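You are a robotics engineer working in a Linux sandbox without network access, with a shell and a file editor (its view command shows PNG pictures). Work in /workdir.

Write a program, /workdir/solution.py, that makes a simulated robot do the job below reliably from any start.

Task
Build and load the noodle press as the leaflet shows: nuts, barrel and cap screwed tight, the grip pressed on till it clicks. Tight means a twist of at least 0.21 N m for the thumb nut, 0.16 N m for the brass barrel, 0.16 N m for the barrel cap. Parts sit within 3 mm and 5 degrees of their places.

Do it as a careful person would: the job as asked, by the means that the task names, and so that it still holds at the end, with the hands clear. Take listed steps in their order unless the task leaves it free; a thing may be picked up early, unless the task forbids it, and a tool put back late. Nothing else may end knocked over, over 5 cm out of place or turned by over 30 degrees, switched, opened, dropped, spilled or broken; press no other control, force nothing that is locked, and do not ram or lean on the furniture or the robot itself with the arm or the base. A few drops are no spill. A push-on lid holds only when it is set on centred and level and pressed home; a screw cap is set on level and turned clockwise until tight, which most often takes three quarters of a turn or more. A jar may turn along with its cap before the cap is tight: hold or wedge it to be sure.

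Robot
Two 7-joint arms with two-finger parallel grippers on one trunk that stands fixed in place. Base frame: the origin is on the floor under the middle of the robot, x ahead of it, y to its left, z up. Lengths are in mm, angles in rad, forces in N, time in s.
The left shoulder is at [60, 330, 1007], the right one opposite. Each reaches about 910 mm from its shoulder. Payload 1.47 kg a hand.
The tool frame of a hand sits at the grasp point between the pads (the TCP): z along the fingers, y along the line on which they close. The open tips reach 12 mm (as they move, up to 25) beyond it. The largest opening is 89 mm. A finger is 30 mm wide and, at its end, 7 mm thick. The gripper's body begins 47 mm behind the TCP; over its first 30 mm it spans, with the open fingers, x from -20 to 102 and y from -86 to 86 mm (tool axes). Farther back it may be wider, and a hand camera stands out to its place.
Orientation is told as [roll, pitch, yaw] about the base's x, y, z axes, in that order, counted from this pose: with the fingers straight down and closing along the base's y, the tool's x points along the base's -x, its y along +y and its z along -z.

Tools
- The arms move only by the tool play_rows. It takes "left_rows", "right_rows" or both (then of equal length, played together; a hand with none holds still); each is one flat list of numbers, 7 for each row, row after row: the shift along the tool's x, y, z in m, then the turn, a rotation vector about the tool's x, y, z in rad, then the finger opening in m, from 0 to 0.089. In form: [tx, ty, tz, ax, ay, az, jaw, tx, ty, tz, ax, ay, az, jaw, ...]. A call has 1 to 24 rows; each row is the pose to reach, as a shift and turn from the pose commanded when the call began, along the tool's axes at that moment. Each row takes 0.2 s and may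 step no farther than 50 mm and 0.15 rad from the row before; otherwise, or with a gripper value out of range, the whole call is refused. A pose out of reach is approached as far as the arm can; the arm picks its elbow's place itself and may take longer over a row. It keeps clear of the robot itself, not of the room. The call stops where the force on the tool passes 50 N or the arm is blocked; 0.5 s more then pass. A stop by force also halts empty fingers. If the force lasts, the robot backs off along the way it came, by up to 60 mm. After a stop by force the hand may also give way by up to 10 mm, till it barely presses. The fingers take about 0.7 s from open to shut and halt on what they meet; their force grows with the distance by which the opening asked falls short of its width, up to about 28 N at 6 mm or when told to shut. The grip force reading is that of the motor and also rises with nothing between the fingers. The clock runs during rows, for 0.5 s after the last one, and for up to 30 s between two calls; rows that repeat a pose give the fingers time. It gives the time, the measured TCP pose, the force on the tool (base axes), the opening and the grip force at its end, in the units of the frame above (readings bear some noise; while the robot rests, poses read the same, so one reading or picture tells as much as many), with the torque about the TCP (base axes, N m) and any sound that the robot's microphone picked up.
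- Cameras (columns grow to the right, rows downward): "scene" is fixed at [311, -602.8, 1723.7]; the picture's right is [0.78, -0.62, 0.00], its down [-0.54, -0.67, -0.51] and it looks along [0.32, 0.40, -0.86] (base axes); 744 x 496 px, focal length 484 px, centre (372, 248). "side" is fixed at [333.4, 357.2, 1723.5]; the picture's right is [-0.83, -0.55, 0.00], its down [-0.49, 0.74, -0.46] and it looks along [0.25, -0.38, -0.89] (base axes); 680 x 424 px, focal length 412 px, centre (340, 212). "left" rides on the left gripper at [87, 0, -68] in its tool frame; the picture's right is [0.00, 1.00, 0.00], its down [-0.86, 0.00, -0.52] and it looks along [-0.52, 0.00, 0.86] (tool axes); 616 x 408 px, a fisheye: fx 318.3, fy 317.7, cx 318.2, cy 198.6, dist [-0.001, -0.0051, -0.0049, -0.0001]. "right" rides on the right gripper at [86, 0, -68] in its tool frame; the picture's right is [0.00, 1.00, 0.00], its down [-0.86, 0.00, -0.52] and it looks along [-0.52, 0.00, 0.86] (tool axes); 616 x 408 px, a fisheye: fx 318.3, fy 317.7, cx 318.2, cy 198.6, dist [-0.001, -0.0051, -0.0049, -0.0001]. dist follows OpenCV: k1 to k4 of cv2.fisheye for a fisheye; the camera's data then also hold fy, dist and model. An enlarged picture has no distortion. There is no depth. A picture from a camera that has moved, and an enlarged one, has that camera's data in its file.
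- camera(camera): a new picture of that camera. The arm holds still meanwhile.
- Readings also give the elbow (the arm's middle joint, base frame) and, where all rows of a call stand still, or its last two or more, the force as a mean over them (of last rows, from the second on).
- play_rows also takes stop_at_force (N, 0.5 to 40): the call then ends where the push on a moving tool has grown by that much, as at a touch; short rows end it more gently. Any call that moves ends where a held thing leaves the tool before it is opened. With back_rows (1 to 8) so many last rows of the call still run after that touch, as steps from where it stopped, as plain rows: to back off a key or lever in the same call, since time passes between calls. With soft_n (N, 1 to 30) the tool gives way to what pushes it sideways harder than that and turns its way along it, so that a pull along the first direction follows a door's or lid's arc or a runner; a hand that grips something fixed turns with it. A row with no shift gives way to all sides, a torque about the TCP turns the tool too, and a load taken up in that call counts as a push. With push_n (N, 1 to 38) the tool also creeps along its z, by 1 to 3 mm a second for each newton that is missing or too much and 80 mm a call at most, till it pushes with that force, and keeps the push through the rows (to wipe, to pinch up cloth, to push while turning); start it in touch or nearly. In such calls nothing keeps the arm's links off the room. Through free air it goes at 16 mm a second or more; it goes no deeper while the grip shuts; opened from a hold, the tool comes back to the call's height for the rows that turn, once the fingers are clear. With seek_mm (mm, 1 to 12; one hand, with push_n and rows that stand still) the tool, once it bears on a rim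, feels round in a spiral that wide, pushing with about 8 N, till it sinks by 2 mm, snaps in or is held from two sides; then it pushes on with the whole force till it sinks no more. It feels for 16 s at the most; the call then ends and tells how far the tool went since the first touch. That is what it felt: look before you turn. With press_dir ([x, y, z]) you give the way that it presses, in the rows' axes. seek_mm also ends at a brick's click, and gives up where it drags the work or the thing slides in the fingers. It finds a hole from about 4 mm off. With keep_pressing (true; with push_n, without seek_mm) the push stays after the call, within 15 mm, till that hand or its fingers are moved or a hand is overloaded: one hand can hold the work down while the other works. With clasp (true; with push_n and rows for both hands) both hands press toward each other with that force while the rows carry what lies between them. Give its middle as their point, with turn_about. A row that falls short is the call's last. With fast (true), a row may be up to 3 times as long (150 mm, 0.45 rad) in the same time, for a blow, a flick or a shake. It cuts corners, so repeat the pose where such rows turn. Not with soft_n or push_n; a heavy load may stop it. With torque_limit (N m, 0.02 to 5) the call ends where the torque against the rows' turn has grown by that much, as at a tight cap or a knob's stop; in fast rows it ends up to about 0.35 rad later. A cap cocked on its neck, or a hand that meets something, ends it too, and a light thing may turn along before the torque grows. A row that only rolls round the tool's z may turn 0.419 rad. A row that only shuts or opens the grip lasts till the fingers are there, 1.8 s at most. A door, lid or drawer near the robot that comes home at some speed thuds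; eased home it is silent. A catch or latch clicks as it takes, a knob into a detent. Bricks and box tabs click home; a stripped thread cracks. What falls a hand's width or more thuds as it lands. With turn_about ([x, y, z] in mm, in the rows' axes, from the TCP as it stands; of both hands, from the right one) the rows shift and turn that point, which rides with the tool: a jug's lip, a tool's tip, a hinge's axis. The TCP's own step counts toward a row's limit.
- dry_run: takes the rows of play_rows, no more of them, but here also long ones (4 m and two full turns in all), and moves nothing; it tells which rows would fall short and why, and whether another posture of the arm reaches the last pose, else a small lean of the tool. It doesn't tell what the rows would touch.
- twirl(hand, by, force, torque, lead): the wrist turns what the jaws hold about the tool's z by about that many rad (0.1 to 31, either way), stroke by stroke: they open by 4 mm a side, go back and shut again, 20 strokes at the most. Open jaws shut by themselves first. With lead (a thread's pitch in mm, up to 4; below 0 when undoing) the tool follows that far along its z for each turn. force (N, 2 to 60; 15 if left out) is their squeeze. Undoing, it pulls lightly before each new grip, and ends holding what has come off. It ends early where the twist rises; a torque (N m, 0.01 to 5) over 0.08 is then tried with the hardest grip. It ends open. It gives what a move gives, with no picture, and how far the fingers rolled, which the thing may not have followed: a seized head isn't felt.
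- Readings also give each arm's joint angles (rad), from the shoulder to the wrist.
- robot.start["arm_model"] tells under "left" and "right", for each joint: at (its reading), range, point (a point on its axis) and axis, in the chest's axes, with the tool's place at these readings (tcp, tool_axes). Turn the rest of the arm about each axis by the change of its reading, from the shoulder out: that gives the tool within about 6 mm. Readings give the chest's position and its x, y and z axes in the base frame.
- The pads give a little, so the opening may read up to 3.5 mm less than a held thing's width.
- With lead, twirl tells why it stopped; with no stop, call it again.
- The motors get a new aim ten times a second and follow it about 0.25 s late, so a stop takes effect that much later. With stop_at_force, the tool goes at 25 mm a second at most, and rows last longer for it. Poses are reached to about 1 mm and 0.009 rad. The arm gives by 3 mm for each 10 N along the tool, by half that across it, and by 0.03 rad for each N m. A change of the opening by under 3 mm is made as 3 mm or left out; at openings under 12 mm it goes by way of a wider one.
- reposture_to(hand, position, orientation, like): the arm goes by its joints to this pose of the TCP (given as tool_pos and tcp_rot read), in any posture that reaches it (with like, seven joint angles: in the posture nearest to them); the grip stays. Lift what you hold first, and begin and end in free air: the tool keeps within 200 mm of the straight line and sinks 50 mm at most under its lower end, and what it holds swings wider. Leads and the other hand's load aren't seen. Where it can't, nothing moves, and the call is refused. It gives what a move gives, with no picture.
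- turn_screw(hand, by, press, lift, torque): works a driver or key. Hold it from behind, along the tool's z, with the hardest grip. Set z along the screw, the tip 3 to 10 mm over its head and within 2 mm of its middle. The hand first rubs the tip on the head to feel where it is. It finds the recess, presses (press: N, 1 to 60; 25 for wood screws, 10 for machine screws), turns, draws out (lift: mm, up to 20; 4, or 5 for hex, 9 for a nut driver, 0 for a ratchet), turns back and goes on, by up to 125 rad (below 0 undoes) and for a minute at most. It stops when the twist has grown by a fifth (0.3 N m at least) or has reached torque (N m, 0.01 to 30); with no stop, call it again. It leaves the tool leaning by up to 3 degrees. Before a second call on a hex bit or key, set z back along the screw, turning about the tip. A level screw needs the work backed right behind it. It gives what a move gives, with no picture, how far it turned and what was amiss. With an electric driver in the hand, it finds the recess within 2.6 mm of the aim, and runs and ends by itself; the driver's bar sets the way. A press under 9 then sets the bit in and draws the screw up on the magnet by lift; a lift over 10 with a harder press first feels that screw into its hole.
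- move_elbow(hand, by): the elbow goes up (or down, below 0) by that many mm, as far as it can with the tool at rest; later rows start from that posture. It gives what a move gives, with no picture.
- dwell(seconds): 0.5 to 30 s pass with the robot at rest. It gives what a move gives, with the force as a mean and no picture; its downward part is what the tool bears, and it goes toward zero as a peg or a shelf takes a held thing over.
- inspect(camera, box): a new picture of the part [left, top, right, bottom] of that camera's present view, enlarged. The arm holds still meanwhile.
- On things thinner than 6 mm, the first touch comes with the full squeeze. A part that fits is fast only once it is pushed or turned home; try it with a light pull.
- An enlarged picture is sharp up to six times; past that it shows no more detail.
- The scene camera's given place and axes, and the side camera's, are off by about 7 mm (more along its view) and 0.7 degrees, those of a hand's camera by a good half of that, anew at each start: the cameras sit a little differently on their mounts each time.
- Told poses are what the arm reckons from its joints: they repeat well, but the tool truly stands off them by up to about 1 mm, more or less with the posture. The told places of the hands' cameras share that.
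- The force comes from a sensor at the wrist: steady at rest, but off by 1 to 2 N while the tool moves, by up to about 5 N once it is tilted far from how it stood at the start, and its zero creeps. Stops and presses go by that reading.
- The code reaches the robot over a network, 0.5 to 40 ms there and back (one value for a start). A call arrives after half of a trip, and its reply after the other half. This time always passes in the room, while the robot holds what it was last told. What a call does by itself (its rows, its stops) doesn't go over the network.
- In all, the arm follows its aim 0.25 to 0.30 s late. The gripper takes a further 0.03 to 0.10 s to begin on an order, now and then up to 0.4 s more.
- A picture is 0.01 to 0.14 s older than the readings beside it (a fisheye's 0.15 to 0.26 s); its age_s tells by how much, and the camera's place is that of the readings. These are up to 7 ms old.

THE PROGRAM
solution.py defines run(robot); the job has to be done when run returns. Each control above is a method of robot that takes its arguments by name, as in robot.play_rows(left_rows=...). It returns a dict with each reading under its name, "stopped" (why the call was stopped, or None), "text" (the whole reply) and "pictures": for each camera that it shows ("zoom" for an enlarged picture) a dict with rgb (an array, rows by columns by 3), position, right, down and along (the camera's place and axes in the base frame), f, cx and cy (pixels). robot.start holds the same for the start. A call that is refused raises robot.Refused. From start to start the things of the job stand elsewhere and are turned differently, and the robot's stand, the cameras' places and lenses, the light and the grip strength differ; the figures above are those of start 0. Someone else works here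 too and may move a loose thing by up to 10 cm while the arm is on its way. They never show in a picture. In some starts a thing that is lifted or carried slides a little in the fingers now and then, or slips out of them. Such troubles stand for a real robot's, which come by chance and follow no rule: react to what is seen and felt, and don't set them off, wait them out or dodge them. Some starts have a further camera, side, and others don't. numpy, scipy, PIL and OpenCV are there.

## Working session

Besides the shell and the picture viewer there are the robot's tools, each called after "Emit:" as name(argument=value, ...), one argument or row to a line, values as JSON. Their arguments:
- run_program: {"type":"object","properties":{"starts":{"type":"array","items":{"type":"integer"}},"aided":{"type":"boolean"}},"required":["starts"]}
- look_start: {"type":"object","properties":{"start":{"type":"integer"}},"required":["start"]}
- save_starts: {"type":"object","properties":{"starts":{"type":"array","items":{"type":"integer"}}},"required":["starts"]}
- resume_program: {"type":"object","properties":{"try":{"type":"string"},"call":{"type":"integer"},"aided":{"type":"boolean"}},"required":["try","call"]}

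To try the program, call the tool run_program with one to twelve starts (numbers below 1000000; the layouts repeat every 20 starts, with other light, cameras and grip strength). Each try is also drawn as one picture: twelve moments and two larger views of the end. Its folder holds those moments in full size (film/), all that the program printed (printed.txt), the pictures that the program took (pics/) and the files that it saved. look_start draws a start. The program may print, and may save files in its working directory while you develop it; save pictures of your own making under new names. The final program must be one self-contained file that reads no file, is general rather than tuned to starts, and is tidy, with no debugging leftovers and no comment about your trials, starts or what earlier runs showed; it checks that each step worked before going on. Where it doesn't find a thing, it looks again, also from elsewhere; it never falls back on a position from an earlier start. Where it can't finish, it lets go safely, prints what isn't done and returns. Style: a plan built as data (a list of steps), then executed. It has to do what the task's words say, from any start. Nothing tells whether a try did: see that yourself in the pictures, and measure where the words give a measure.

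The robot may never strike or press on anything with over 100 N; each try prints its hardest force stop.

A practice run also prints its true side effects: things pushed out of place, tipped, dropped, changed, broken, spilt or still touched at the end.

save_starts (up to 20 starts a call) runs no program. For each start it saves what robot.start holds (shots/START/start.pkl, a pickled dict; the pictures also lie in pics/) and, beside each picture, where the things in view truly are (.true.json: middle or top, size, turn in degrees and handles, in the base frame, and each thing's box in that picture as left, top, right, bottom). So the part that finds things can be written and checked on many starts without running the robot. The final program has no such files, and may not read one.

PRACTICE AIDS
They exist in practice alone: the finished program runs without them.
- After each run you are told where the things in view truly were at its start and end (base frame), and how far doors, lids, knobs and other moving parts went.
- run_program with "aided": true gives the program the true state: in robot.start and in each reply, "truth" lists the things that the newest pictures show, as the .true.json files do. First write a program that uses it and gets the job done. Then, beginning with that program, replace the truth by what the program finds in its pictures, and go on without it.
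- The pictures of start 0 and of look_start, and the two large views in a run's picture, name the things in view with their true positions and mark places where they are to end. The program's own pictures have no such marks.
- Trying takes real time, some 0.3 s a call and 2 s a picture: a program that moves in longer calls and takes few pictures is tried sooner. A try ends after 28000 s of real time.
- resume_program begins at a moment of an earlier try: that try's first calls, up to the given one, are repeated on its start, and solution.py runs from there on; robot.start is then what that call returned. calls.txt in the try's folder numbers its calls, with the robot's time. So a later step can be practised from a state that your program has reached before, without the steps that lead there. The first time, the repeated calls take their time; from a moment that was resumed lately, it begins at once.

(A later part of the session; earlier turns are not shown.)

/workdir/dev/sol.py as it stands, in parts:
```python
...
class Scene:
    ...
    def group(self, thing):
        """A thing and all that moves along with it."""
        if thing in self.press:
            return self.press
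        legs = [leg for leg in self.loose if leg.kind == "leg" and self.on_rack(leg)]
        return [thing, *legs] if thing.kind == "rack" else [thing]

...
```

```bash
cd /workdir; cat src/d_arm.py src/h_plan.py
```

```text
# ---------------------------------------------------------------- arms

OPEN = 89.0
PALM = 47.0
WRIST_BACK, WRIST_ASIDE = 247.0, 76.0
UPPER_ARM, FOREARM, FOREARM_KINK = 297.7, 351.2, 0.222
STRETCH = 642.0
SWING = rad(150)
FINGERS_DOWN = np.diag([-1.0, 1.0, -1.0])

Posture = namedtuple("Posture", "wrist elbow bend")


def fingertip(gap):
    """How far the fingertips stand beyond the TCP at this opening."""
    return np.sqrt(55.0 ** 2 - (gap / 2 - 8.9) ** 2) - 30.0


def hand_axes(heading, tilt=0.0):
    """Tool axes with the camera toward the heading and the fingers tilted from straight down toward it."""
    return turn(UP * heading) @ turn([0, -tilt, 0]) @ np.diag([1.0, -1.0, -1.0])


def heading_of(R):
    return bearing(R[:, 1]) + np.pi / 2


def tilt_of(R):
    return np.arctan2(R[2, 0], -R[2, 2])


def hand_boxes(gap):
    """The hand as boxes (low corner, high corner) in tool axes; the last two are the camera and its bracket."""
    side, tip = gap / 2, fingertip(gap)
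    finger = [((-15.5, side, tip - 39), (15.5, side + 7.5, tip)),
              ((-8, side + 7, tip - 39), (8, side + 14, tip - 8)),
              ((-14, side + 2, tip - 53), (14, side + 17, tip - 39)),
              ((-14, 14, -PALM), (14, side + 34, tip - 53)),
              ((-7, 50, -75), (7, 55 + 0.7 * side, -33 - 0.25 * side))]
    other = [((a[0], -b[1], a[2]), (b[0], -a[1], b[2])) for a, b in finger]
    body = [((-22, -52, -80), (32, 52, -PALM)), ((-38, -51, -150), (38, 51, -80)),
            ((-57, -28, -121), (-32, 28, -78)), ((36, -6, -127), (85, 6, -88)), ((74, -14, -99), (110, 14, -62))]
    return np.array(finger + other + body, float)


def hand_corners(pose, gap):
    return pose.outer(hand_boxes(gap)[:, list(itertools.product((0, 1), repeat=3)), np.arange(3)])


class Link:
    """The line to the robot, with its newest readings."""

    def __init__(self, robot):
        self.robot = robot
        self.readings = robot.start

    def call(self, name, **arguments):
        try:
            reply = getattr(self.robot, name)(**arguments)
        except self.robot.Refused as refusal:
            raise Trouble(f"{name} was refused: {refusal}") from None
        if "time_s" in reply and "left_tool_pos" in reply:
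            self.readings = reply
        trace_call(self, name, arguments, reply)  # DEBUG
        return reply

    def zoom(self, camera, lens, points, aspect=1.0):
        """An enlarged picture of the part of a camera's view that holds the points."""
        pixels = lens.project(points)
        if not lens.shows(pixels).any():
            raise Trouble(f"the place is out of the {camera} camera's view")
        low, high = np.maximum(pixels.min(0), 0), np.minimum(pixels.max(0), lens.size)
        half = np.array([aspect, 1.0]) * max(*((high - low) / (aspect, 1.0)), lens.size[0] / 6 / aspect) / 2
        half = np.minimum(half, lens.size / 2)
        middle = np.clip((low + high) / 2, half, lens.size - half)
        box = [int(round(v)) for v in (*(middle - half), *(middle + half))]
        return Picture(self.call("inspect", camera=camera, box=box)["pictures"]["zoom"])

    def view(self, camera):
        return Picture(self.call("camera", camera=camera)["pictures"][camera])

    def mosaic(self, camera, points, times=3):
        """A fixed camera's view, enlarged tile by tile wherever it shows some of the points."""
        whole = self.view(camera)
        rgb = cv2.resize(whole.rgb, None, fx=times, fy=times, interpolation=cv2.INTER_CUBIC)
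        large = Picture({**whole.data, "rgb": rgb, **{key: whole.data[key] * times for key in ("f", "cx", "cy")}})
        pixels = whole.project(points)
        for cell in np.unique((pixels[whole.shows(pixels)] * times // whole.size).astype(int), axis=0):
            (left, top), (right, bottom) = cell * whole.size // times, -(-(cell + 1) * whole.size // times)
            box = [int(v) for v in (left, top, right, bottom)]
            tile = Picture(self.call("inspect", camera=camera, box=box)["pictures"]["zoom"])
            grid = np.dstack(np.meshgrid(np.arange(left * times, right * times), np.arange(top * times, bottom * times)))
            source = np.clip((grid - large.centre) / large.focal * tile.focal + tile.centre, 0, tile.size - 1)
            coarse = rgb[top * times:bottom * times, left * times:right * times]
            coarse[:] = exposed_like(sample(tile.rgb, source), coarse)
        return large


class Arm:
    """One arm with its gripper and its camera."""

    def __init__(self, link, side):
        self.link, self.side = link, side
        start = link.robot.start
        model = start["arm_model"][side]
        self.shoulder = np.array(start["chest position"]) + np.array(model["point"][0]) @ np.array(start["chest axes"])
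        self.roll_sign = np.sign(model["axis"][6][2])
        self.lens = Picture(start["pictures"][side])
        self.mount = self.pose.inverse() @ self.lens.pose
        self.mount_error = None
        self.jaw = self.gap
        self.held = None
        self.hold = None
        self.parked = False

    def reading(self, name):
        return np.array(self.link.readings[f"{self.side}_{name}"], float)

    @property
    def pose(self):
        axes = Rotation.from_euler("xyz", self.reading("tcp_rot")).as_matrix() @ FINGERS_DOWN
        return Pose(self.reading("tool_pos"), axes)

    @property
    def gap(self):
        return float(self.reading("finger_gap"))

    @property
    def force(self):
        return self.reading("ft_force")

    def twist(self, point):
        """The torque on the tool about the vertical through a point."""
        return self.reading("torque")[2] + np.cross(self.pose.p - point, self.force)[2] / 1000

    def azimuth(self, point):
        return bearing(point - self.shoulder)

    @lru_cache(maxsize=64)
    def posture(self, pose):
        """The wrist, the elbow and the wrist's bend at this pose in the plain posture, with the elbow on top."""
        along = pose.R[:, 2]
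        back = pose.p - WRIST_BACK * along
        outward = forearm = flat(back - self.shoulder)
        for _ in range(2):
            offset = unit(forearm - (forearm @ along) * along)
            sign = np.sign(offset @ outward)
            wrist = back - WRIST_ASIDE * sign * offset
            length = np.linalg.norm(wrist - self.shoulder)
            line = (wrist - self.shoulder) / length
            over = unit(UP - line[2] * line)
            reach = (length ** 2 + UPPER_ARM ** 2 - FOREARM ** 2) / (2 * length)
            rise = np.sqrt(max(UPPER_ARM ** 2 - reach ** 2, 0))
            dip = np.arcsin(rise / FOREARM) + FOREARM_KINK
            forearm = np.cos(dip) * line - np.sin(dip) * over
        return Posture(wrist, self.shoulder + reach * line + rise * over, sign * np.arccos(forearm @ along))

    def contorted(self):
        """Whether the arm has drifted far from its plain posture."""
        drift = np.linalg.norm(self.reading("elbow") - self.posture(self.pose).elbow)
        return drift > 170 or max(abs(self.reading("joint angles")[[0, 2, 4]])) > 2.0

    def slack(self, pose):
        """How much farther the arm could stretch at this pose."""
        return STRETCH - np.linalg.norm(self.posture(pose).wrist - self.shoulder)

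    def swing(self, pose):
        """The hand's heading, counted from the way the arm points."""
        return wrap(heading_of(pose.R) - self.azimuth(pose.p - WRIST_BACK * pose.R[:, 2]))

    def reaches(self, pose):
        swing = SWING if abs(tilt_of(pose.R)) < rad(12) else rad(115)
        return self.slack(pose) > 0 and span(self.posture(pose).wrist - self.shoulder) > 190 and abs(self.swing(pose)) < swing

    def polar(self, pose, present=False):
        """A pose as azimuth, radius, height, heading counted from the azimuth, and tilt."""
        azimuth = self.azimuth(pose.p)
        near = self.roll_sign * self.reading("joint angles")[6] if present else self.swing(pose)
        heading = near + wrap(heading_of(pose.R) - azimuth - near)
        return np.array([azimuth, span(pose.p - self.shoulder), pose.p[2], heading, tilt_of(pose.R)])

    def from_polar(self, polar):
        """The inverse of polar(), drawn in toward the shoulder as far as the reach demands."""
        azimuth, radius, height, heading, tilt = polar
        pose = Pose(flat(self.shoulder) + radius * level(azimuth) + UP * height, hand_axes(azimuth + heading, tilt))
        for _ in range(3):
            pose = pose.shifted(min(self.slack(pose) + 2, 0) * level(azimuth))
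        return pose

    def play(self, poses, jaw=None, **options):
        """Plays tool poses as rows; gives the reply of the last call."""
        self.jaw = self.jaw if jaw is None else float(np.clip(jaw, 0, OPEN))
        self.parked = False
        for first in range(0, len(poses), 24):
            chunk, origin, rows = poses[first:first + 24], self.pose.inverse(), []
            for pose in chunk:
                step = origin @ pose
                rows += [*(step.p / 1000), *turn_vector(step.R), self.jaw / 1000]
            reply = self.link.call("play_rows", **{f"{self.side}_rows": [round(float(v), 7) for v in rows]}, **options)
            if reply["stopped"]:
                break
        return reply

    def follow(self, way, speed=200.0, jaw=None, still=0, **options):
        """Moves along the poses of a way, easing in and out, and then stands still for some rows."""
        way, sweep_of_row = [self.pose, *way], 0.35 if options.get("fast") else 0.14
        cost = [max(np.linalg.norm(b.p - a.p) / (0.2 * speed), np.linalg.norm(turn_vector(a.R.T @ b.R)) / sweep_of_row, 1e-6)
                for a, b in zip(way, way[1:])]
        marks = np.r_[0, np.cumsum(cost)]
        ramp = [0.25, 0.6] if speed > 60 else []
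        steps = ramp + [1.0] * max(int(np.ceil(marks[-1] - 2 * sum(ramp))), 0 if ramp else 1) + ramp[::-1]
        poses = []
        for at in np.interp(np.cumsum(steps) / sum(steps) * marks[-1], marks, np.arange(len(way))):
            index = min(int(at), len(way) - 2)
            a, b, share = way[index], way[index + 1], at - index
            poses.append(Pose(a.p + share * (b.p - a.p), a.R @ turn(share * turn_vector(a.R.T @ b.R))))
        return self.play(poses + poses[-1:] * still, jaw, **options)

    def go(self, *way, speed=200.0, jaw=None, **options):
        """Moves through free air and makes sure that the hand got there."""
        for poses in (way, way[-1:]):
            stopped = self.follow(poses, speed, jaw, still=2, **options)["stopped"]
            miss = way[-1].inverse() @ self.pose
            miss = max(np.linalg.norm(miss.p), 150 * np.linalg.norm(turn_vector(miss.R)))
            if miss < 5 and not stopped:
                return
            note("  missed", (way[-1].inverse() @ self.pose).p, turn_vector((way[-1].inverse() @ self.pose).R), stopped, self.force)  # DEBUG
            if stopped or miss > 25:
                break
        raise Trouble(f"the {self.side} arm did not arrive: {stopped or 'it fell short'}")

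    def go_exactly(self, pose):
        """Comes down to a pose in a wary move and short ones that take out its miss."""
        self.go(pose.raised(4), speed=25, stop_at_force=5)
        self.go(pose.raised(2), speed=25)
        if span(self.pose.p - pose.p) > 0.3:
            self.go(pose, speed=25)

    def rest(self, rows=2, jaw=None):
        return self.play([self.pose] * rows, jaw)

    def camera_at(self, pose):
        """The hand camera's projection with the tool at this pose."""
        self.lens.pose = pose @ (self.mount_error or Pose(np.zeros(3))) @ self.mount
        return self.lens

    def look(self, points=None, margin=0.0):
        """A picture from the hand camera; with points, an enlarged one of them and a margin round them."""
        tool = self.pose
        if points is None:
            picture = self.link.view(self.side)
        else:
            lens = self.camera_at(tool)
            spread = margin * np.vstack([lens.pose.R.T[:2], -lens.pose.R.T[:2]])
            picture = self.link.zoom(self.side, lens, np.reshape(points[:, None] + spread, (-1, 3)))
        picture.tool, picture.gap = Pose(picture.pose.p - tool.R @ self.mount.p, tool.R), self.gap
        picture.close_up = points is not None
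        if self.mount_error:
            picture.remount(self.mount_error)
        return picture

    def carried(self, pose=None):
        """What the hand holds, as a list, with the tool where it is or at another pose."""
        return [self.held.at((pose or self.pose) @ self.hold)] if self.held else []


# ---------------------------------------------------------------- choosing grasps


@dataclass(frozen=True)
class Hold:
    """How a part is taken."""
    width: float            # between the pads
    low: float              # the height on the part down to which the fingertips go
    floor: float            # the height on the part that a tilted finger's corner stays above
    tilt: float             # the most tilt, in degrees, with which it is brought to the press
    aside: float = 0.0      # how far off the middle of the pads it is held
    jaw: float = 0.0        # the opening asked for; soft things are only just touched


HOLDS = {
    "cup": Hold(81.2, 17, 10, 35),
    "leg": Hold(18.0, 55, 40, 40),
    "yoke": Hold(65.6, 2, 2, 20, aside=9.5),
    "nut": Hold(29.8, 4, 2, 30),
    "die": Hold(39.8, 9.5, 9.5, 10),
    "barrel": Hold(48.6, 45, 25, 30),
    "dough": Hold(37.0, 20, 12, 35, jaw=34.5),
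    "plunger": Hold(11.0, 55, 42, 40),
    "cap": Hold(56.0, 8, 3, 20),
    "grip": Hold(44.0, 10, 3, 20),
}
TILTS = (0, 5, 10, 15, 20, 25, 30, 35, 40, 45, 50, 55, 60)
SPARE = 9.0
HOVER = 100.0


@dataclass(frozen=True)
class Transfer:
    """A way to bring a thing to a goal: the arm, the tool's pose at the pick, and the thing's pose at the end."""
    cost: float
    arm: Arm
    pick: Pose
    goal: Pose


def open_gap(kind):
    return min(HOLDS[kind].width + 2 * SPARE, OPEN)


def grasp_pose(thing, heading, tilt):
    """The tool's pose for holding a thing."""
    hold, R = HOLDS[thing.kind], hand_axes(heading, tilt)
    if not upright(thing):
        return Pose(thing.pose.outer(UP * (40 + 7 * np.sin(tilt))) - 6 * R[:, 2], R)
    aside = -min(16 * np.sin(tilt), 8.0)
    if hold.aside:
        aside = -hold.aside * np.sign(np.cos(3 * (heading - bearing(thing.pose.R[:, 0]))))
    height = max(hold.low, hold.floor + (15.5 + aside) * np.sin(tilt))
    return Pose(thing.pose.outer(UP * height) - R @ (aside, 0, fingertip(hold.width)), R)


def headings(thing, arm):
    """The headings with which a thing can be taken."""
    if not upright(thing):
        return bearing(thing.axis) + np.array([np.pi, 0])
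    if thing.kind == "yoke":
        return bearing(thing.pose.R[:, 0]) + np.arange(6) * np.pi / 3
    return arm.azimuth(thing.middle) + rad(np.arange(-140, 141, 10))


def pose_cost(scene, arm, pose, gap, points, rise):
    """How awkward it is to come straight down to a pose from so far above it; infinite if it can't be done."""
    if not (arm.reaches(pose) and arm.reaches(pose.raised(rise))):
        return np.inf
    points = points[points[:, 2] > hand_corners(pose, gap)[..., 2].min() - 2]
    space = min(scene.clearance(arm, pose.raised(height), gap, points) for height in (0, 30, 65))
    if space < 2.5:
        return np.inf
    return (0.2 * max(18 - space, 0) ** 2 + 2 * abs(arm.swing(pose)) + 0.5 * max(15 - arm.slack(pose), 0)
            + 60 * max(0.4 - arm.posture(pose).bend, 0))


def picks(scene, thing, arm, tilt, points):
    """The costs and tool poses with which an arm can take a thing at this tilt, the best first."""
    poses = [grasp_pose(thing, heading, tilt) for heading in headings(thing, arm)]
    costs = [pose_cost(scene, arm, pose, open_gap(thing.kind), points, 60) for pose in poses]
    return [(costs[index] + np.degrees(tilt), poses[index]) for index in np.argsort(costs) if costs[index] < np.inf]


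def pick_cost(scene, arms, thing, obstacles):
    """How awkward the best way to take a thing is."""
    points = cloud(obstacles)
    return min((cost for arm in arms for tilt in TILTS for cost, _ in picks(scene, thing, arm, rad(tilt), points)),
               default=np.inf)


def best_transfer(scene, arms, thing, goals, tilts, rise=60.0):
    """The least awkward way to bring a thing to one of the goals, or None."""
    best, points = Transfer(np.inf, None, None, None), cloud(scene.without(thing))
    for tilt, arm in itertools.product(tilts, arms):
        options = picks(scene, thing, arm, rad(tilt), points) if tilt < best.cost else []
        for cost, pick in options[:6 if turnable(thing) else 1]:
            for goal in goals:
                place = goal @ thing.pose.inverse() @ pick
                if place.R[2, 2] < -0.3 and cost < best.cost:
                    total = cost + pose_cost(scene, arm, place, min(HOLDS[thing.kind].width + 10, OPEN), points, rise)
                    best = min(best, Transfer(total, arm, pick, goal), key=lambda transfer: transfer.cost)
    return best if best.arm else None


def turned_goals(thing, pose):
    """A goal with all the turns about the vertical that leave the thing's fit the same."""
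    return [pose.turned(UP * yaw) for yaw in np.arange(0, 6.28, SYMMETRY.get(thing.kind, rad(10)))]


def free_places(scene, thing, arms, count=12):
    """Places on the table where a thing can wait, roomy and within easy reach of the arms; the best first."""
    table = scene.table
    places = table.place(*np.meshgrid(np.arange(RADIUS[thing.kind] + 40, 340, 15), np.arange(*table.ends, 15)))
    places = np.array([place for place in places.reshape(-1, 3) if table.margin(place) > RADIUS[thing.kind] + 30])
    room = cKDTree(flat(cloud(scene.without(thing)))).query(flat(places))[0] - RADIUS[thing.kind]
    costs = np.where(room > 22, 2 * np.maximum(70 - room, 0), np.inf) + np.maximum(210 - span(places - scene.base.middle), 0)
    for arm in arms:
        distance = span(places - arm.shoulder)
        costs += np.maximum(distance - 660, 0) + 0.1 * abs(distance - 500)
    chosen = []
    while len(chosen) < count and costs.min() < np.inf:
        chosen.append(places[np.argmin(costs)])
        costs[span(places - chosen[-1]) < 40] = np.inf
    return chosen


def standing_transfer(scene, arms, thing):
    """A way to stand a lying thing on its foot, rolling the forearm, or None."""
    tilts, points = (50, 55, 60), cloud(scene.without(thing))
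    for arm in arms:
        if any(cost < 85 for tilt in tilts for cost, _ in picks(scene, thing, arm, rad(tilt), points)):
            sense = np.sign(wrap(bearing(thing.axis) - arm.azimuth(thing.middle)))
            standing = turn(unit(np.cross(thing.axis, UP)) * np.arccos(thing.axis[2])) @ thing.pose.R
            goals = [Pose(place, turn(UP * (arm.azimuth(place) + sense * rad(yaw) - bearing(thing.axis))) @ standing)
                     for place in free_places(scene, thing, [arm]) for yaw in range(60, 141, 20)]
            transfer = best_transfer(scene, [arm], thing, goals, tilts)
            if transfer:
                return transfer
    return None


def staging_transfer(scene, arms, thing, onward=None):
    """A way to bring a thing to a free place, one from which onward() finds a way on; or None."""
    options, present, points = [], thing.pose, cloud(scene.without(thing))
    builder = min(arms, key=lambda arm: span(scene.base.middle - arm.shoulder))
    for arm in [arm for arm in arms if any(picks(scene, thing, arm, rad(tilt), points) for tilt in TILTS)]:
        enough = len(options) + 4
        for place in free_places(scene, thing, [arm, builder]):
            if upright(thing):
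                choices = [[resting(thing.kind, place, rad(yaw)).pose for yaw in range(0, 360, 15)]]
            else:
                choices = [[resting(thing.kind, place, arm.azimuth(place) + rad(yaw), True).pose] for yaw in (100, -100)]
            for goals in choices:
                first = best_transfer(scene, [arm], thing, goals, TILTS) if len(options) < enough else None
                if first:
                    thing.pose = first.goal
                    second = onward() if onward else first
                    thing.pose = present
                    options += [replace(first, cost=first.cost + second.cost)] if second else []
    return min(options, key=lambda transfer: transfer.cost, default=None)
```

```bash
cd /workdir; python3 - <<'E'
import re,glob,numpy as np
for f in sorted(glob.glob('runs/019_*/log.txt')):
    for l in open(f):
        if '  hold ' in l:
            m=re.search(r'belief-truth \[([^\]]*)\].*tilt (\S+)\)',l)
            if not m: print(f[5:16],l.strip()); continue
            v=np.array(m.group(1).split(),float)
            if abs(v).max()>2.6 or float(m.group(2))>2 and 'barrel' not in l: print(f[5:16],l.strip())
E
for s in 82 90 92 96; do echo == $s; grep -n -B7 -A6 "TROUBLE" runs/019_start$s/log.txt | cut -c1-240 | head -70; done
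```

```text
019_start80 [134 253s]   hold leg gap 18.0 [ 0.59 -0.01 -0.43] 1.2 q 0.18 [ -0.55   0.62 -18.47] 0.5 q 0.66 col 0.42 (belief-truth [ 0.6  0.4 17. ] z[793.0, 868.0] yaw -97.0 tilt 0)
019_start80 [139 257s]   hold leg gap 18.0 [-0.   -0.28  0.25] 0.0 q 0.24 [  0.17   0.15 -15.69] -0.4 q 0.70 col 0.39 (belief-truth [ 1.2  0.1 16.5] z[868.0, 943.0] yaw -169.0 tilt 0)
019_start80 [155 277s]   hold leg gap 18.0 [ 0.88 -0.17  0.93] 0.9 q 0.22 [  0.02  -0.38 -15.75] -0.2 q 0.84 col 0.44 (belief-truth [ 0.9  0.2 16.5] z[866.0, 941.0] yaw -169.0 tilt 0)
019_start80 [173 305s]   hold leg gap 18.0 [-0.42 -0.24 -0.83] -0.2 q 0.27 [ -0.54  -0.18 -15.06] -0.2 q 0.85 col 0.42 (belief-truth [ 0.9 -0.7 15.1] z[866.0, 941.0] yaw -167.0 tilt 0)
019_start80 [192 346s]   hold leg gap 16.6 [-0.03  0.2   0.66] -0.7 q 0.27 [ -3.57   0.7  -15.8 ] 0.3 q 0.56 col 0.63 (belief-truth [ 3.4  2.  13. ] z[756.0, 831.0] yaw -88.0 tilt 0)
019_start80 [200 357s]   hold leg gap 16.6 [0.2  0.19 1.41] -0.7 q 0.23 [ -3.99   0.49 -15.75] -0.4 q 0.56 col 0.67 (belief-truth [ 3.7  1.9 13.1] z[756.0, 832.0] yaw -88.0 tilt 1)
019_start80 [208 367s]   hold leg gap 16.9 [-1.36  0.15 -1.02] -1.7 q 0.21 [ -4.1    0.45 -15.68] -0.9 q 0.50 col 0.63 (belief-truth [ 3.4  1.6 13.1] z[756.0, 832.0] yaw -89.0 tilt 1)
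019_start80 [216 378s]   hold leg gap 16.9 [-0.11  0.09  0.67] -0.8 q 0.15 [ -4.59   0.15 -15.94] -1.6 q 0.42 col 0.63 (belief-truth [ 4.   1.5 13.3] z[757.0, 832.0] yaw -88.0 tilt 2)
019_start80 [224 388s]   hold leg gap 16.9 [-1.68  0.03 -1.19] -2.2 q 0.20 [ -4.18   0.04 -14.39] -2.2 q 0.60 col 0.6 (belief-truth [ 4.4  1.6 12.7] z[757.0, 833.0] yaw -89.0 tilt 2)
019_start84 [783 1303s]   hold grip gap 43.3 [ 0.56 -0.35  1.03] 3.2 q 0.44 [-0.32 -0.84  1.68] -3.2 q 0.93 col 0.84 (belief-truth [ 0.1 -0.4 -1. ] z[769.0, 803.0] yaw -22.0 tilt 3)
019_start84 [817 1353s]   hold grip gap 42.9 [-0.33 -0.74 -0.08] -1.3 q 0.60 [-0.01 -0.74  1.11] -3.0 q 0.93 col 0.86 (belief-truth [-0.   0.1 -0.5] z[769.0, 803.0] yaw -21.0 tilt 3)
019_start86 [73 151s]   hold cup gap 80.1 [-0.55 -0.25 -0.67] -1.4 q 0.15 [-1.47  0.6  -6.57] 0.4 q 0.40 col 0.97 (belief-truth [0.1 2.  6.2] z[871.0, 909.0] yaw 159.0 tilt 3)
019_start86 [85 169s]   hold cup gap 80.1 [ 0.57 -0.01 -0.08] -0.1 q 0.18 [-1.9   0.39 -7.09] 0.4 q 0.38 col 0.97 (belief-truth [0.4 2.1 6.5] z[875.0, 910.0] yaw 160.0 tilt 2)
019_start86 [101 208s]   hold cup gap 79.5 [-0.19  0.13 -0.11] -0.2 q 0.33 [-1.19 -0.25 -3.48] 0.3 q 0.58 col 0.99 (belief-truth [1.3 1.8 3.5] z[879.0, 911.0] yaw 161.0 tilt 0)
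019_start86 [117 254s]   hold cup gap 79.5 [ 0.06 -0.12  0.88] -0.6 q 0.31 [-1.1   0.3  -2.83] 0.2 q 0.51 col 0.96 (belief-truth [ 2.  -0.8  3.1] z[767.0, 799.0] yaw 76.0 tilt 1)
019_start86 [562 1026s]   hold barrel gap 48.4 [ 0.32 -0.18 -0.03] 0.2 q 0.28 [ 0.31  0.57 -3.12] -2.3 q 0.54 col 0.92 (belief-truth [ 0.4 -0.5  3.1] z[762.0, 824.0] yaw 38.0 tilt 92)
019_start88 [296 522s]   hold nut gap 30.0 [-0.91  0.33 -0.55] -2.0 q 0.56 [-2.11  0.25 -1.89] -5.6 q 0.71 col 0.86 (belief-truth [-0.3  0.3  0. ] z[885.0, 903.0] yaw -158.0 tilt 4)
019_start88 [521 944s]   hold barrel gap 48.4 [ 0.33  0.05 -0.22] 0.2 q 0.26 [-0.7  -0.52 -2.67] -1.6 q 0.51 col 0.95 (belief-truth [0.6 0.5 2.7] z[762.0, 826.0] yaw -44.0 tilt 93)
019_start88 [665 1150s]   hold cap gap 54.8 [-0.33  0.29 -0.72] -2.5 q 0.75 [-0.31  0.28 -0.7 ] -2.5 q 0.76 col 0.97 (belief-truth [-0.  -0.4  0.2] z[1006.0, 1025.0] yaw 124.0 tilt 3)
019_start90 [221 392s]   hold nut gap 27.6 [-0.19  0.41  0.26] -0.8 q 0.27 [-3.9   0.68 -2.32] -3.1 q 0.56 col 0.81 (belief-truth [ 1.1  0.7 -0.1] z[800.0, 817.0] yaw 108.0 tilt 3)
019_start90 [226 396s]   hold nut gap 27.6 [-0.61  0.02 -0.2 ] -0.1 q 0.56 [-3.33  0.1  -2.75] -5.4 q 0.66 col 0.82 (belief-truth [ 1.8  0.6 -0.5] z[884.0, 901.0] yaw 78.0 tilt 3)
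019_start90 [622 1111s]   hold dough gap 33.9 [-0.11  0.1  -0.05] 0.2 q 0.09 [ 3.36 -0.04  6.45] -1.8 q 0.11 col 0.03 (belief-truth [-31.    9.4  30.2] z[740.0, 775.0] yaw -162.0 tilt 0)
019_start92 [78 171s]   hold cup gap 79.5 [-0.27 -0.35 -0.27] 0.7 q 0.50 [ 0.1  -0.35 -1.13] 2.0 q 0.55 col 0.97 (belief-truth [-0.4 -2.4  0.2] z[767.0, 804.0] yaw -171.0 tilt 3)
019_start95 [36 82s]   hold cup gap 81.6 [-0.4  -0.22 -0.59] -0.1 q 0.16 [-0.33  0.2  -5.26] -0.1 q 0.38 col 0.93 (belief-truth [ 0.2 -0.3  4.1] z[794.0, 827.0] yaw 172.0 tilt 1)
019_start95 [40 85s]   hold cup gap 81.6 [-0.41  0.11  0.07] -0.1 q 0.18 [-0.17 -0.13 -5.3 ] 0.1 q 0.45 col 0.93 (belief-truth [-0.1  0.5  4.3] z[878.0, 910.0] yaw -171.0 tilt 1)
019_start95 [52 104s]   hold cup gap 81.6 [ 0.08  0.37 -0.02] -0.2 q 0.15 [-0.41 -0.65 -4.92] 0.1 q 0.47 col 0.94 (belief-truth [-0.3 -0.5  4. ] z[877.0, 911.0] yaw -172.0 tilt 1)
019_start96 [189 324s]   hold nut gap 27.6 [-0.29 -0.17  0.03] 0.2 q 0.14 [-1.89  0.14  1.06] -1.5 q 0.73 col 0.84 (belief-truth [-0.6  1.  -3.1] z[889.0, 905.0] yaw -104.0 tilt 0)
019_start96 [359 668s]   hold nut gap 28.1 [-0.93 -0.26 -0.93] -4.0 q 0.39 [-1.7  -0.09 -3.73] 4.8 q 0.63 col 0.82 (belief-truth [ 2.  -0.2 -0. ] z[800.0, 816.0] yaw 149.0 tilt 180)
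019_start96 [379 687s]   hold nut gap 28.1 [-1.8  -0.22 -1.56] -2.5 q 0.42 [-6.01 -0.22 -5.93] -1.1 q 0.68 col 0.79 (belief-truth [ 4.2 -0.8  0. ] z[800.0, 816.0] yaw 146.0 tilt 180)
019_start96 [384 690s]   hold nut gap 28.1 [-0.08  0.18 -0.14] -0.3 q 0.47 [-3.78  0.16 -3.36] 6.1 q 0.61 col 0.85 (belief-truth [ 3.9 -1.2 -0.1] z[886.0, 902.0] yaw 134.0 tilt 180)
019_start96 [397 704s]   hold nut gap 28.1 [0.96 0.19 1.18] 2.4 q 0.27 [-5.16 -0.15 -4.3 ] 3.4 q 0.60 col 0.84 (belief-truth [ 4.3 -1.3 -0.5] z[886.0, 902.0] yaw 135.0 tilt 180)
== 82
362-[518 921s]   update barrel [ 0.2 -1.1] 0.67
363-[519 921s]   measure barrel [-0.6 -0.1] 0.57 (belief-truth [-0.2 -0.4  0.5] z[740.0, 815.0] yaw -46.0 tilt 0)
364-[520 924s]   travel right [ 548. -437.  842.] joints [-0.17  0.26 -0.04  2.09  0.02  0.79 -0.01] off [ 0.3 -0.3  0.1]
365-[521 924s]   measure barrel [0.4 0.3] 0.56 (belief-truth [ 0.2 -0.1  0.5] z[740.0, 815.0] yaw -46.0 tilt 0)
366-[523 927s]   grasp barrel gap 48.1 grip 28.0 force [0.8 0.1 0.6] off [ 0.05 -0.36  0.3 ]
367-[525 930s]    > play_rows stopped in row 5 (right hand): the held thing left the tool; the commanded pose is now the measured one
368-[525 930s]   missed [ 0.2  -0.04 -0.2 ] [ 0.  0. -0.] stopped in row 5 (right hand): the held thing left the tool; the commanded pose is now the measured one [ 0.5 -0.4  0.3]
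369:[525 930s] TROUBLE the right arm did not arrive: stopped in row 5 (right hand): the held thing left the tool; the commanded pose is now the measured one
370-[535 933s] found barrel [ 540. -456.  778.] 0.60
371-[535 933s] pick barrel right cost 0 swing, tilt [0. 0.]
372-[536 944s]   travel right [ 540. -456.  908.] joints [-0.19  0.15 -0.07  2.04  0.01  0.95 -0.01] off [ 0.1  0.  -0.3]
373-[537 944s]   update plunger [-0.3  0.1] 0.81
374-[537 944s]   update cap [ 0.5 -0.1] 0.82
375-[537 944s]   update barrel [11.4  8.8] 0.69
== 90
32-[30 88s]   update die [-1.1 -0.9] 0.6
33-[31 88s]   measure die [-0.8 -0.4] 0.84 (belief-truth [ 1.6 -0.   0. ] z[740.0, 756.0] yaw -14.0 tilt 0)
34-[32 91s]   travel right [ 851. -102.  790.] joints [ 0.32  1.23  0.04  0.84 -0.75  0.59  1.11] off [-0.2  0.8  0.1]
35-[33 91s]   measure die [ 0.1 -0.2] 0.85 (belief-truth [ 1.8 -0.2  0. ] z[740.0, 756.0] yaw -14.0 tilt 0)
36-[35 93s]   grasp die gap 39.9 grip 28.0 force [-0.2 -0.3 -0.1] off [-0.4   0.4   0.92]
37-[36 95s]    > play_rows stopped in row 5 (right hand): the held thing left the tool; the commanded pose is now the measured one
38-[36 95s]   missed [ 0.54 -0.47 -0.98] [-0. -0.  0.] stopped in row 5 (right hand): the held thing left the tool; the commanded pose is now the measured one [ 0.2 -0.1  0. ]
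39:[36 95s] TROUBLE the right arm did not arrive: stopped in row 5 (right hand): the held thing left the tool; the commanded pose is now the measured one
40-[44 100s] found die [ 851. -122.  748.] 0.62
41-[44 100s] pick die right cost 104 swing, tilt [-40.  40.]
42-[45 110s]   travel right [ 843. -118.  878.] joints [ 0.37  1.08 -0.01  0.85 -0.69  0.81  1.19] off [-0.3 -0.1  0.4]
43-[46 110s]   update barrel [-1.2  1.5] 0.56
44-[46 110s]   update plunger [-0.  -0.2] 0.77
45-[46 110s]   update die [ 9. 12.] 0.62
--
431-[611 1099s]   update grip [0.6 0.6] 0.72
432-[612 1099s]   measure dough [0.  0.1] 0.88 (belief-truth [1.3 0.  0.4] z[740.0, 775.0] yaw -162.0 tilt 0)
433-[613 1101s]   travel right [ 569. -468.  804.] joints [ 0.37  0.52 -0.68  1.98  0.45  0.79 -0.31] off [ 0.6 -0.1  0.4]
434-[614 1101s]   measure dough [-0.4 -0. ] 0.89 (belief-truth [ 0.8 -0.   0.4] z[740.0, 775.0] yaw -162.0 tilt 0)
435-[616 1104s]   grasp dough gap 31.5 grip 18.3 force [-1.   0.   1.8] off [ 0.04  0.29 -0.44]
436-[617 1105s]    > play_rows stopped in row 2 (right hand): the held thing left the tool; the commanded pose is now the measured one
437-[617 1105s]   missed [-0.45 -0.34 14.7 ] [ 0. -0. -0.] stopped in row 2 (right hand): the held thing left the tool; the commanded pose is now the measured one [-0.2 -0.2 -0.2]
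438:[617 1105s] TROUBLE the right arm did not arrive: stopped in row 2 (right hand): the held thing left the tool; the commanded pose is now the measured one
439-[619 1109s]   travel right [ 537. -459.  880.] joints [ 0.49  0.25 -0.79  2.08  0.22  0.89 -0.15] off [-0.3  0.5 -0.2]
440-[620 1109s]   update cap [ 0.  -0.1] 0.61
441-[620 1109s]   update grip [-0.2 -0.1] 0.67
442-[622 1111s]   hold dough gap 33.9 [-0.11  0.1  -0.05] 0.2 q 0.09 [ 3.36 -0.04  6.45] -1.8 q 0.11 col 0.03 (belief-truth [-31.    9.4  30.2] z[740.0, 775.0] yaw -162.0 tilt 0)
443:[622 1111s] TROUBLE the dough slipped out of the fingers
444-[630 1114s] found dough [ 565. -475.  757.] 0.83
445-[630 1114s] pick dough right cost 0 swing, tilt [0. 0.]
446-[631 1118s]   travel right [ 565. -475.  884.] joints [ 0.42  0.37 -0.77  1.94  0.3   0.95 -0.21] off [ 0.2  0.2 -0.7]
447-[632 1118s]   update cap [0.2 0.2] 0.58
448-[632 1118s]   update grip [ 0.3 -0.1] 0.7
449-[632 1118s]   update dough [4.5 6.6] 0.84
== 92
304-[404 740s]   measure nut [ 0.  -0.7] 0.62 (belief-truth [-1.2  0.5  0. ] z[740.0, 756.0] yaw -156.0 tilt 0)
305-[405 742s]   travel left [820. 355. 791.] joints [-0.19  1.02  0.25  1.14 -0.31  0.67  0.15] off [-0.1 -0.7  0.4]
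306-[406 742s]   measure nut [-0.1  0.6] 0.62 (belief-truth [-1.3  1.1  0. ] z[740.0, 756.0] yaw -156.0 tilt 0)
307-[408 744s]   grasp nut gap 27.7 grip 28.6 force [-0.3  0.7 -0.2] off [0.11 0.07 0.24]
308-[411 748s]   hold nut gap 27.7 [-0.6   0.13 -0.85] -2.3 q 0.76 [-0.62  0.13 -0.88] -2.4 q 0.75 col 0.72 (belief-truth [-1.4  1.2  0.2] z[800.0, 816.0] yaw -156.0 tilt 0)
309-[412 750s]    > play_rows heard: thud | stopped in row 8 (left hand): the held thing left the tool; the commanded pose is now the measured one
310-[412 750s]   missed [ -30.61 -253.21  -11.85] [ 0.11  0.   -0.31] stopped in row 8 (left hand): the held thing left the tool; the commanded pose is now the measured one [-0.4  0.3 -0.1]
311:[412 750s] TROUBLE the left arm did not arrive: stopped in row 8 (left hand): the held thing left the tool; the commanded pose is now the measured one
312-[420 752s] found nut
313-[429 752s] found nut [721.  99. 748.] 0.51
314-[429 752s] pick nut left cost 25 swing, tilt [ 0. 20.]
315-[430 762s]   travel left [718. 100. 870.] joints [ 0.07  0.67  0.34  1.54 -0.33  0.64  0.2 ] off [ 0.1 -0.  -0.3]
316-[431 762s]   update base [-0.4  0.5] 0.56
317-[431 762s]   update die [0.5 1.2] 0.76
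318-[431 762s]   update dough [0.2 2. ] 0.77
319-[431 762s]   update nut [-25.6 -24.1] 0.0
320-[431 762s]   gone nut
321:[431 762s] TROUBLE the nut is not where it was
322-[440 768s] found nut
323-[449 768s] found nut [721.  99. 748.] 0.50
324-[449 768s] pick nut left cost 25 swing, tilt [ 0. 20.]
325-[450 776s]   travel left [718. 100. 870.] joints [ 0.07  0.67  0.33  1.54 -0.33  0.63  0.21] off [-0.3 -0.6  0.3]
326-[451 776s]   update base [-0.2  0.2] 0.54
327-[451 776s]   update die [0.3 0.1] 0.76
328-[451 776s]   update dough [-0.1  0.1] 0.79
329-[451 776s]   update nut [ 2.4 22.8] 0.0
330-[451 776s]   gone nut
331:[451 776s] TROUBLE the nut is not where it was
332-[460 782s] found nut
333-[469 782s] found nut [721.  99. 748.] 0.50
334-[469 782s] pick nut left cost 25 swing, tilt [ 0. 20.]
335-[470 791s]   travel left [718. 100. 870.] joints [ 0.07  0.67  0.33  1.54 -0.33  0.63  0.19] off [ 0.4 -0.5 -0.3]
336-[471 791s]   update base [ 0.1 -0.2] 0.53
337-[471 791s]   update die [ 0.1 -0.2] 0.74
338-[471 791s]   update dough [ 0.1 -0.2] 0.79
339-[471 791s]   update nut [-18.  -26.1] 0.0
340-[471 791s]   gone nut
341:[471 791s] TROUBLE the nut is not where it was
342-[480 797s] found nut
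343-[489 797s] found nut [721.  99. 748.] 0.49
344-[489 797s] pick nut left cost 25 swing, tilt [ 0. 20.]
345-[490 805s]   travel left [718. 100. 870.] joints [ 0.07  0.67  0.33  1.54 -0.32  0.63  0.19] off [0.  0.3 0.1]
346-[491 805s]   update base [ 0.2 -0. ] 0.53
347-[491 805s]   update die [0. 0.] 0.76
348-[491 805s]   update dough [ 0.2 -0. ] 0.79
349-[491 805s]   update nut [-19.8 -26.6] 0.0
350-[491 805s]   gone nut
351:[491 805s] TROUBLE the nut is not where it was
== 96
234-[332 640s]   measure nut [-0.2 -0.6] 0.65 (belief-truth [-1.4  0.6  0. ] z[740.0, 756.0] yaw -46.0 tilt 0)
235-[333 643s]   travel left [841. 202. 791.] joints [-0.03  1.24  0.47  0.77 -0.55  0.86  0.2 ] off [0.2 0.  0.5]
236-[334 643s]   measure nut [ 0.5 -0.2] 0.59 (belief-truth [-0.9  0.3  0. ] z[740.0, 756.0] yaw -46.0 tilt 0)
237-[336 646s]   grasp nut gap 29.7 grip 28.1 force [-0.2  0.3  0.2] off [ 0.12 -0.15  0.14]
238-[339 649s]   hold nut gap 29.7 [-0.21 -0.26 -0.01] 0.4 q 0.67 [-0.75 -0.21 -0.34] -2.6 q 0.79 col 0.8 (belief-truth [-0.4 -0.   0.1] z[800.0, 816.0] yaw -46.0 tilt 1)
239-[340 652s]    > play_rows stopped in row 7 (left hand): the held thing left the tool; the commanded pose is now the measured one
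240-[340 652s]   missed [  28.8  -172.04   10.16] [ 0.08  0.   -0.23] stopped in row 7 (left hand): the held thing left the tool; the commanded pose is now the measured one [-0.3  0.1  0. ]
241:[340 652s] TROUBLE the left arm did not arrive: stopped in row 7 (left hand): the held thing left the tool; the commanded pose is now the measured one
242-[349 653s] found nut [742. 194. 748.] 0.77
243-[349 653s] pick nut left cost 13 swing, tilt [ 0. 10.]
244-[350 659s]   travel left [740. 194. 869.] joints [-0.17  0.81  0.55  1.29 -0.48  0.98  0.24] off [ 0.  -0.3 -0.1]
245-[351 659s]   update base [-0.7  0.6] 0.58
246-[351 659s]   update rack [-0.2  0.4] 0.79
247-[351 659s]   update nut [-4.   7.9] 0.49
248-[352 659s]   measure nut [0.4 0. ] 0.54 (belief-truth [-106.6    0.4  -60. ] z[800.0, 816.0] yaw -46.0 tilt 1)
249-[353 662s]   travel left [737. 202. 789.] joints [-0.18  0.91  0.52  1.36 -0.55  0.83  0.29] off [-0.5 -0.3 -0.2]
250-[354 662s]   measure nut [1.2 0.3] 0.34 (belief-truth [-105.4    0.7  -60. ] z[800.0, 816.0] yaw -46.0 tilt 1)
251-[356 665s]   grasp nut gap 28.1 grip 27.7 force [-0.3  0.1 -0.1] off [ 0.07 -0.11 -0.51]
252-[359 668s]   hold nut gap 28.1 [-0.93 -0.26 -0.93] -4.0 q 0.39 [-1.7  -0.09 -3.73] 4.8 q 0.63 col 0.82 (belief-truth [ 2.  -0.2 -0. ] z[800.0, 816.0] yaw 149.0 tilt 180)
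253-[360 670s]    > play_rows heard: thud | stopped in row 6 (left hand): the held thing left the tool; the commanded pose is now the measured one
254-[360 670s]   missed [ -29.72 -149.47   -4.99] [ 0.04 -0.   -0.21] stopped in row 6 (left hand): the held thing left the tool; the commanded pose is now the measured one [-0.2  0.3  0.1]
255:[360 670s] TROUBLE the left arm did not arrive: stopped in row 6 (left hand): the held thing left the tool; the commanded pose is now the measured one
256-[369 672s] found nut [738. 162. 748.] 0.78
257-[369 672s] pick nut left cost 12 swing, tilt [ 0. 10.]
258-[370 677s]   travel left [736. 162. 869.] joints [-0.13  0.83  0.57  1.27 -0.49  0.99  0.25] off [-0.4  0.5  0.1]
259-[371 677s]   update base [0.2 0.4] 0.64
260-[371 677s]   update nut [-3.4  7.8] 0.53
261-[372 677s]   measure nut [ 0. -0.] 0.55 (belief-truth [ 0.4 -0.1  0. ] z[740.0, 756.0] yaw 141.0 tilt 180)
--
288-[405 723s]   sought; rests at [ 76.68  -2.39 104.11] short -6.9
289-[408 726s]   confirm nut [ 3.68 -3.31] 0.31 [0.89 0.98] (belief-truth [0.2 0.8 7. ] z[844.0, 860.0] yaw 135.0 tilt 180)
290-[408 726s] screw nut right [ 10. 160.]
291-[412 742s]   travel right [703. -43. 920.] joints [ 0.18  1.01  0.47  0.72 -0.23  1.43 -1.34] off [ 0.5 -0.7  1.4]
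292-[413 742s]   update base [ 0.3 -2. ] 0.65
293-[413 742s]   update grip [-0.2 -1.8] 0.88
294-[414 742s]   measure nut [-2.3  3.9] 0.28 (belief-truth [-1.7  2.7  7. ] z[844.0, 860.0] yaw 135.0 tilt 180)
295:[416 747s] TROUBLE the fingers did not shut on the nut
296-[418 750s] screw nut right [ 10. 160.]
297-[419 752s]   travel right [703. -45. 920.] joints [ 0.17  1.04  0.53  0.68 -0.28  1.46 -1.34] off [-0.  -0.3 -0.2]
298-[420 752s]   update base [-0.1 -0. ] 0.66
299-[420 752s]   update grip [0.1 0.1] 0.87
300-[421 752s]   measure nut [-1.7  4.3] 0.28 (belief-truth [-2.2  3.   7. ] z[844.0, 860.0] yaw 135.0 tilt 180)
301:[423 757s] TROUBLE the fingers did not shut on the nut
302-[425 760s] screw nut right [ 10. 160.]
303-[426 762s]   travel right [703. -45. 920.] joints [ 0.16  1.02  0.53  0.73 -0.28  1.43 -1.33] off [ 0.8 -0.4  0.4]
304-[427 762s]   update base [-0.1  0.3] 0.69
305-[427 762s]   update grip [-0.1  0.3] 0.88
306-[428 762s]   measure nut [-0.1  4.1] 0.23 (belief-truth [-0.7  2.   7. ] z[844.0, 860.0] yaw 136.0 tilt 180)
307:[430 767s] TROUBLE the fingers did not shut on the nut
308-[432 770s] screw nut right [ 10. 160.]
309-[433 772s]   travel right [703. -45. 920.] joints [ 0.15  1.    0.53  0.75 -0.27  1.42 -1.33] off [0.1 0.2 0.2]
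310-[434 772s]   update base [ 0.1 -0.1] 0.68
311-[434 772s]   update grip [-0.  -0.2] 0.88
312-[435 772s]   measure nut [-2.3  4.2] 0.29 (belief-truth [-1.8  3.1  7. ] z[844.0, 860.0] yaw 133.0 tilt 180)
313:[437 778s] TROUBLE the fingers did not shut on the nut
314-[439 782s] screw nut right [ 10. 160.]
315-[440 785s]   travel right [703. -45. 920.] joints [ 0.17  1.02  0.52  0.71 -0.27  1.44 -1.34] off [0.2 0.  1.3]
316-[441 785s]   update base [-0.2  0.3] 0.69
317-[441 785s]   update grip [-0.1  0.3] 0.88
318-[442 785s]   measure nut [-0.5  4.2] 0.22 (belief-truth [-1.2  2.2  7. ] z[844.0, 860.0] yaw 134.0 tilt 180)
319:[444 790s] TROUBLE the fingers did not shut on the nut
```

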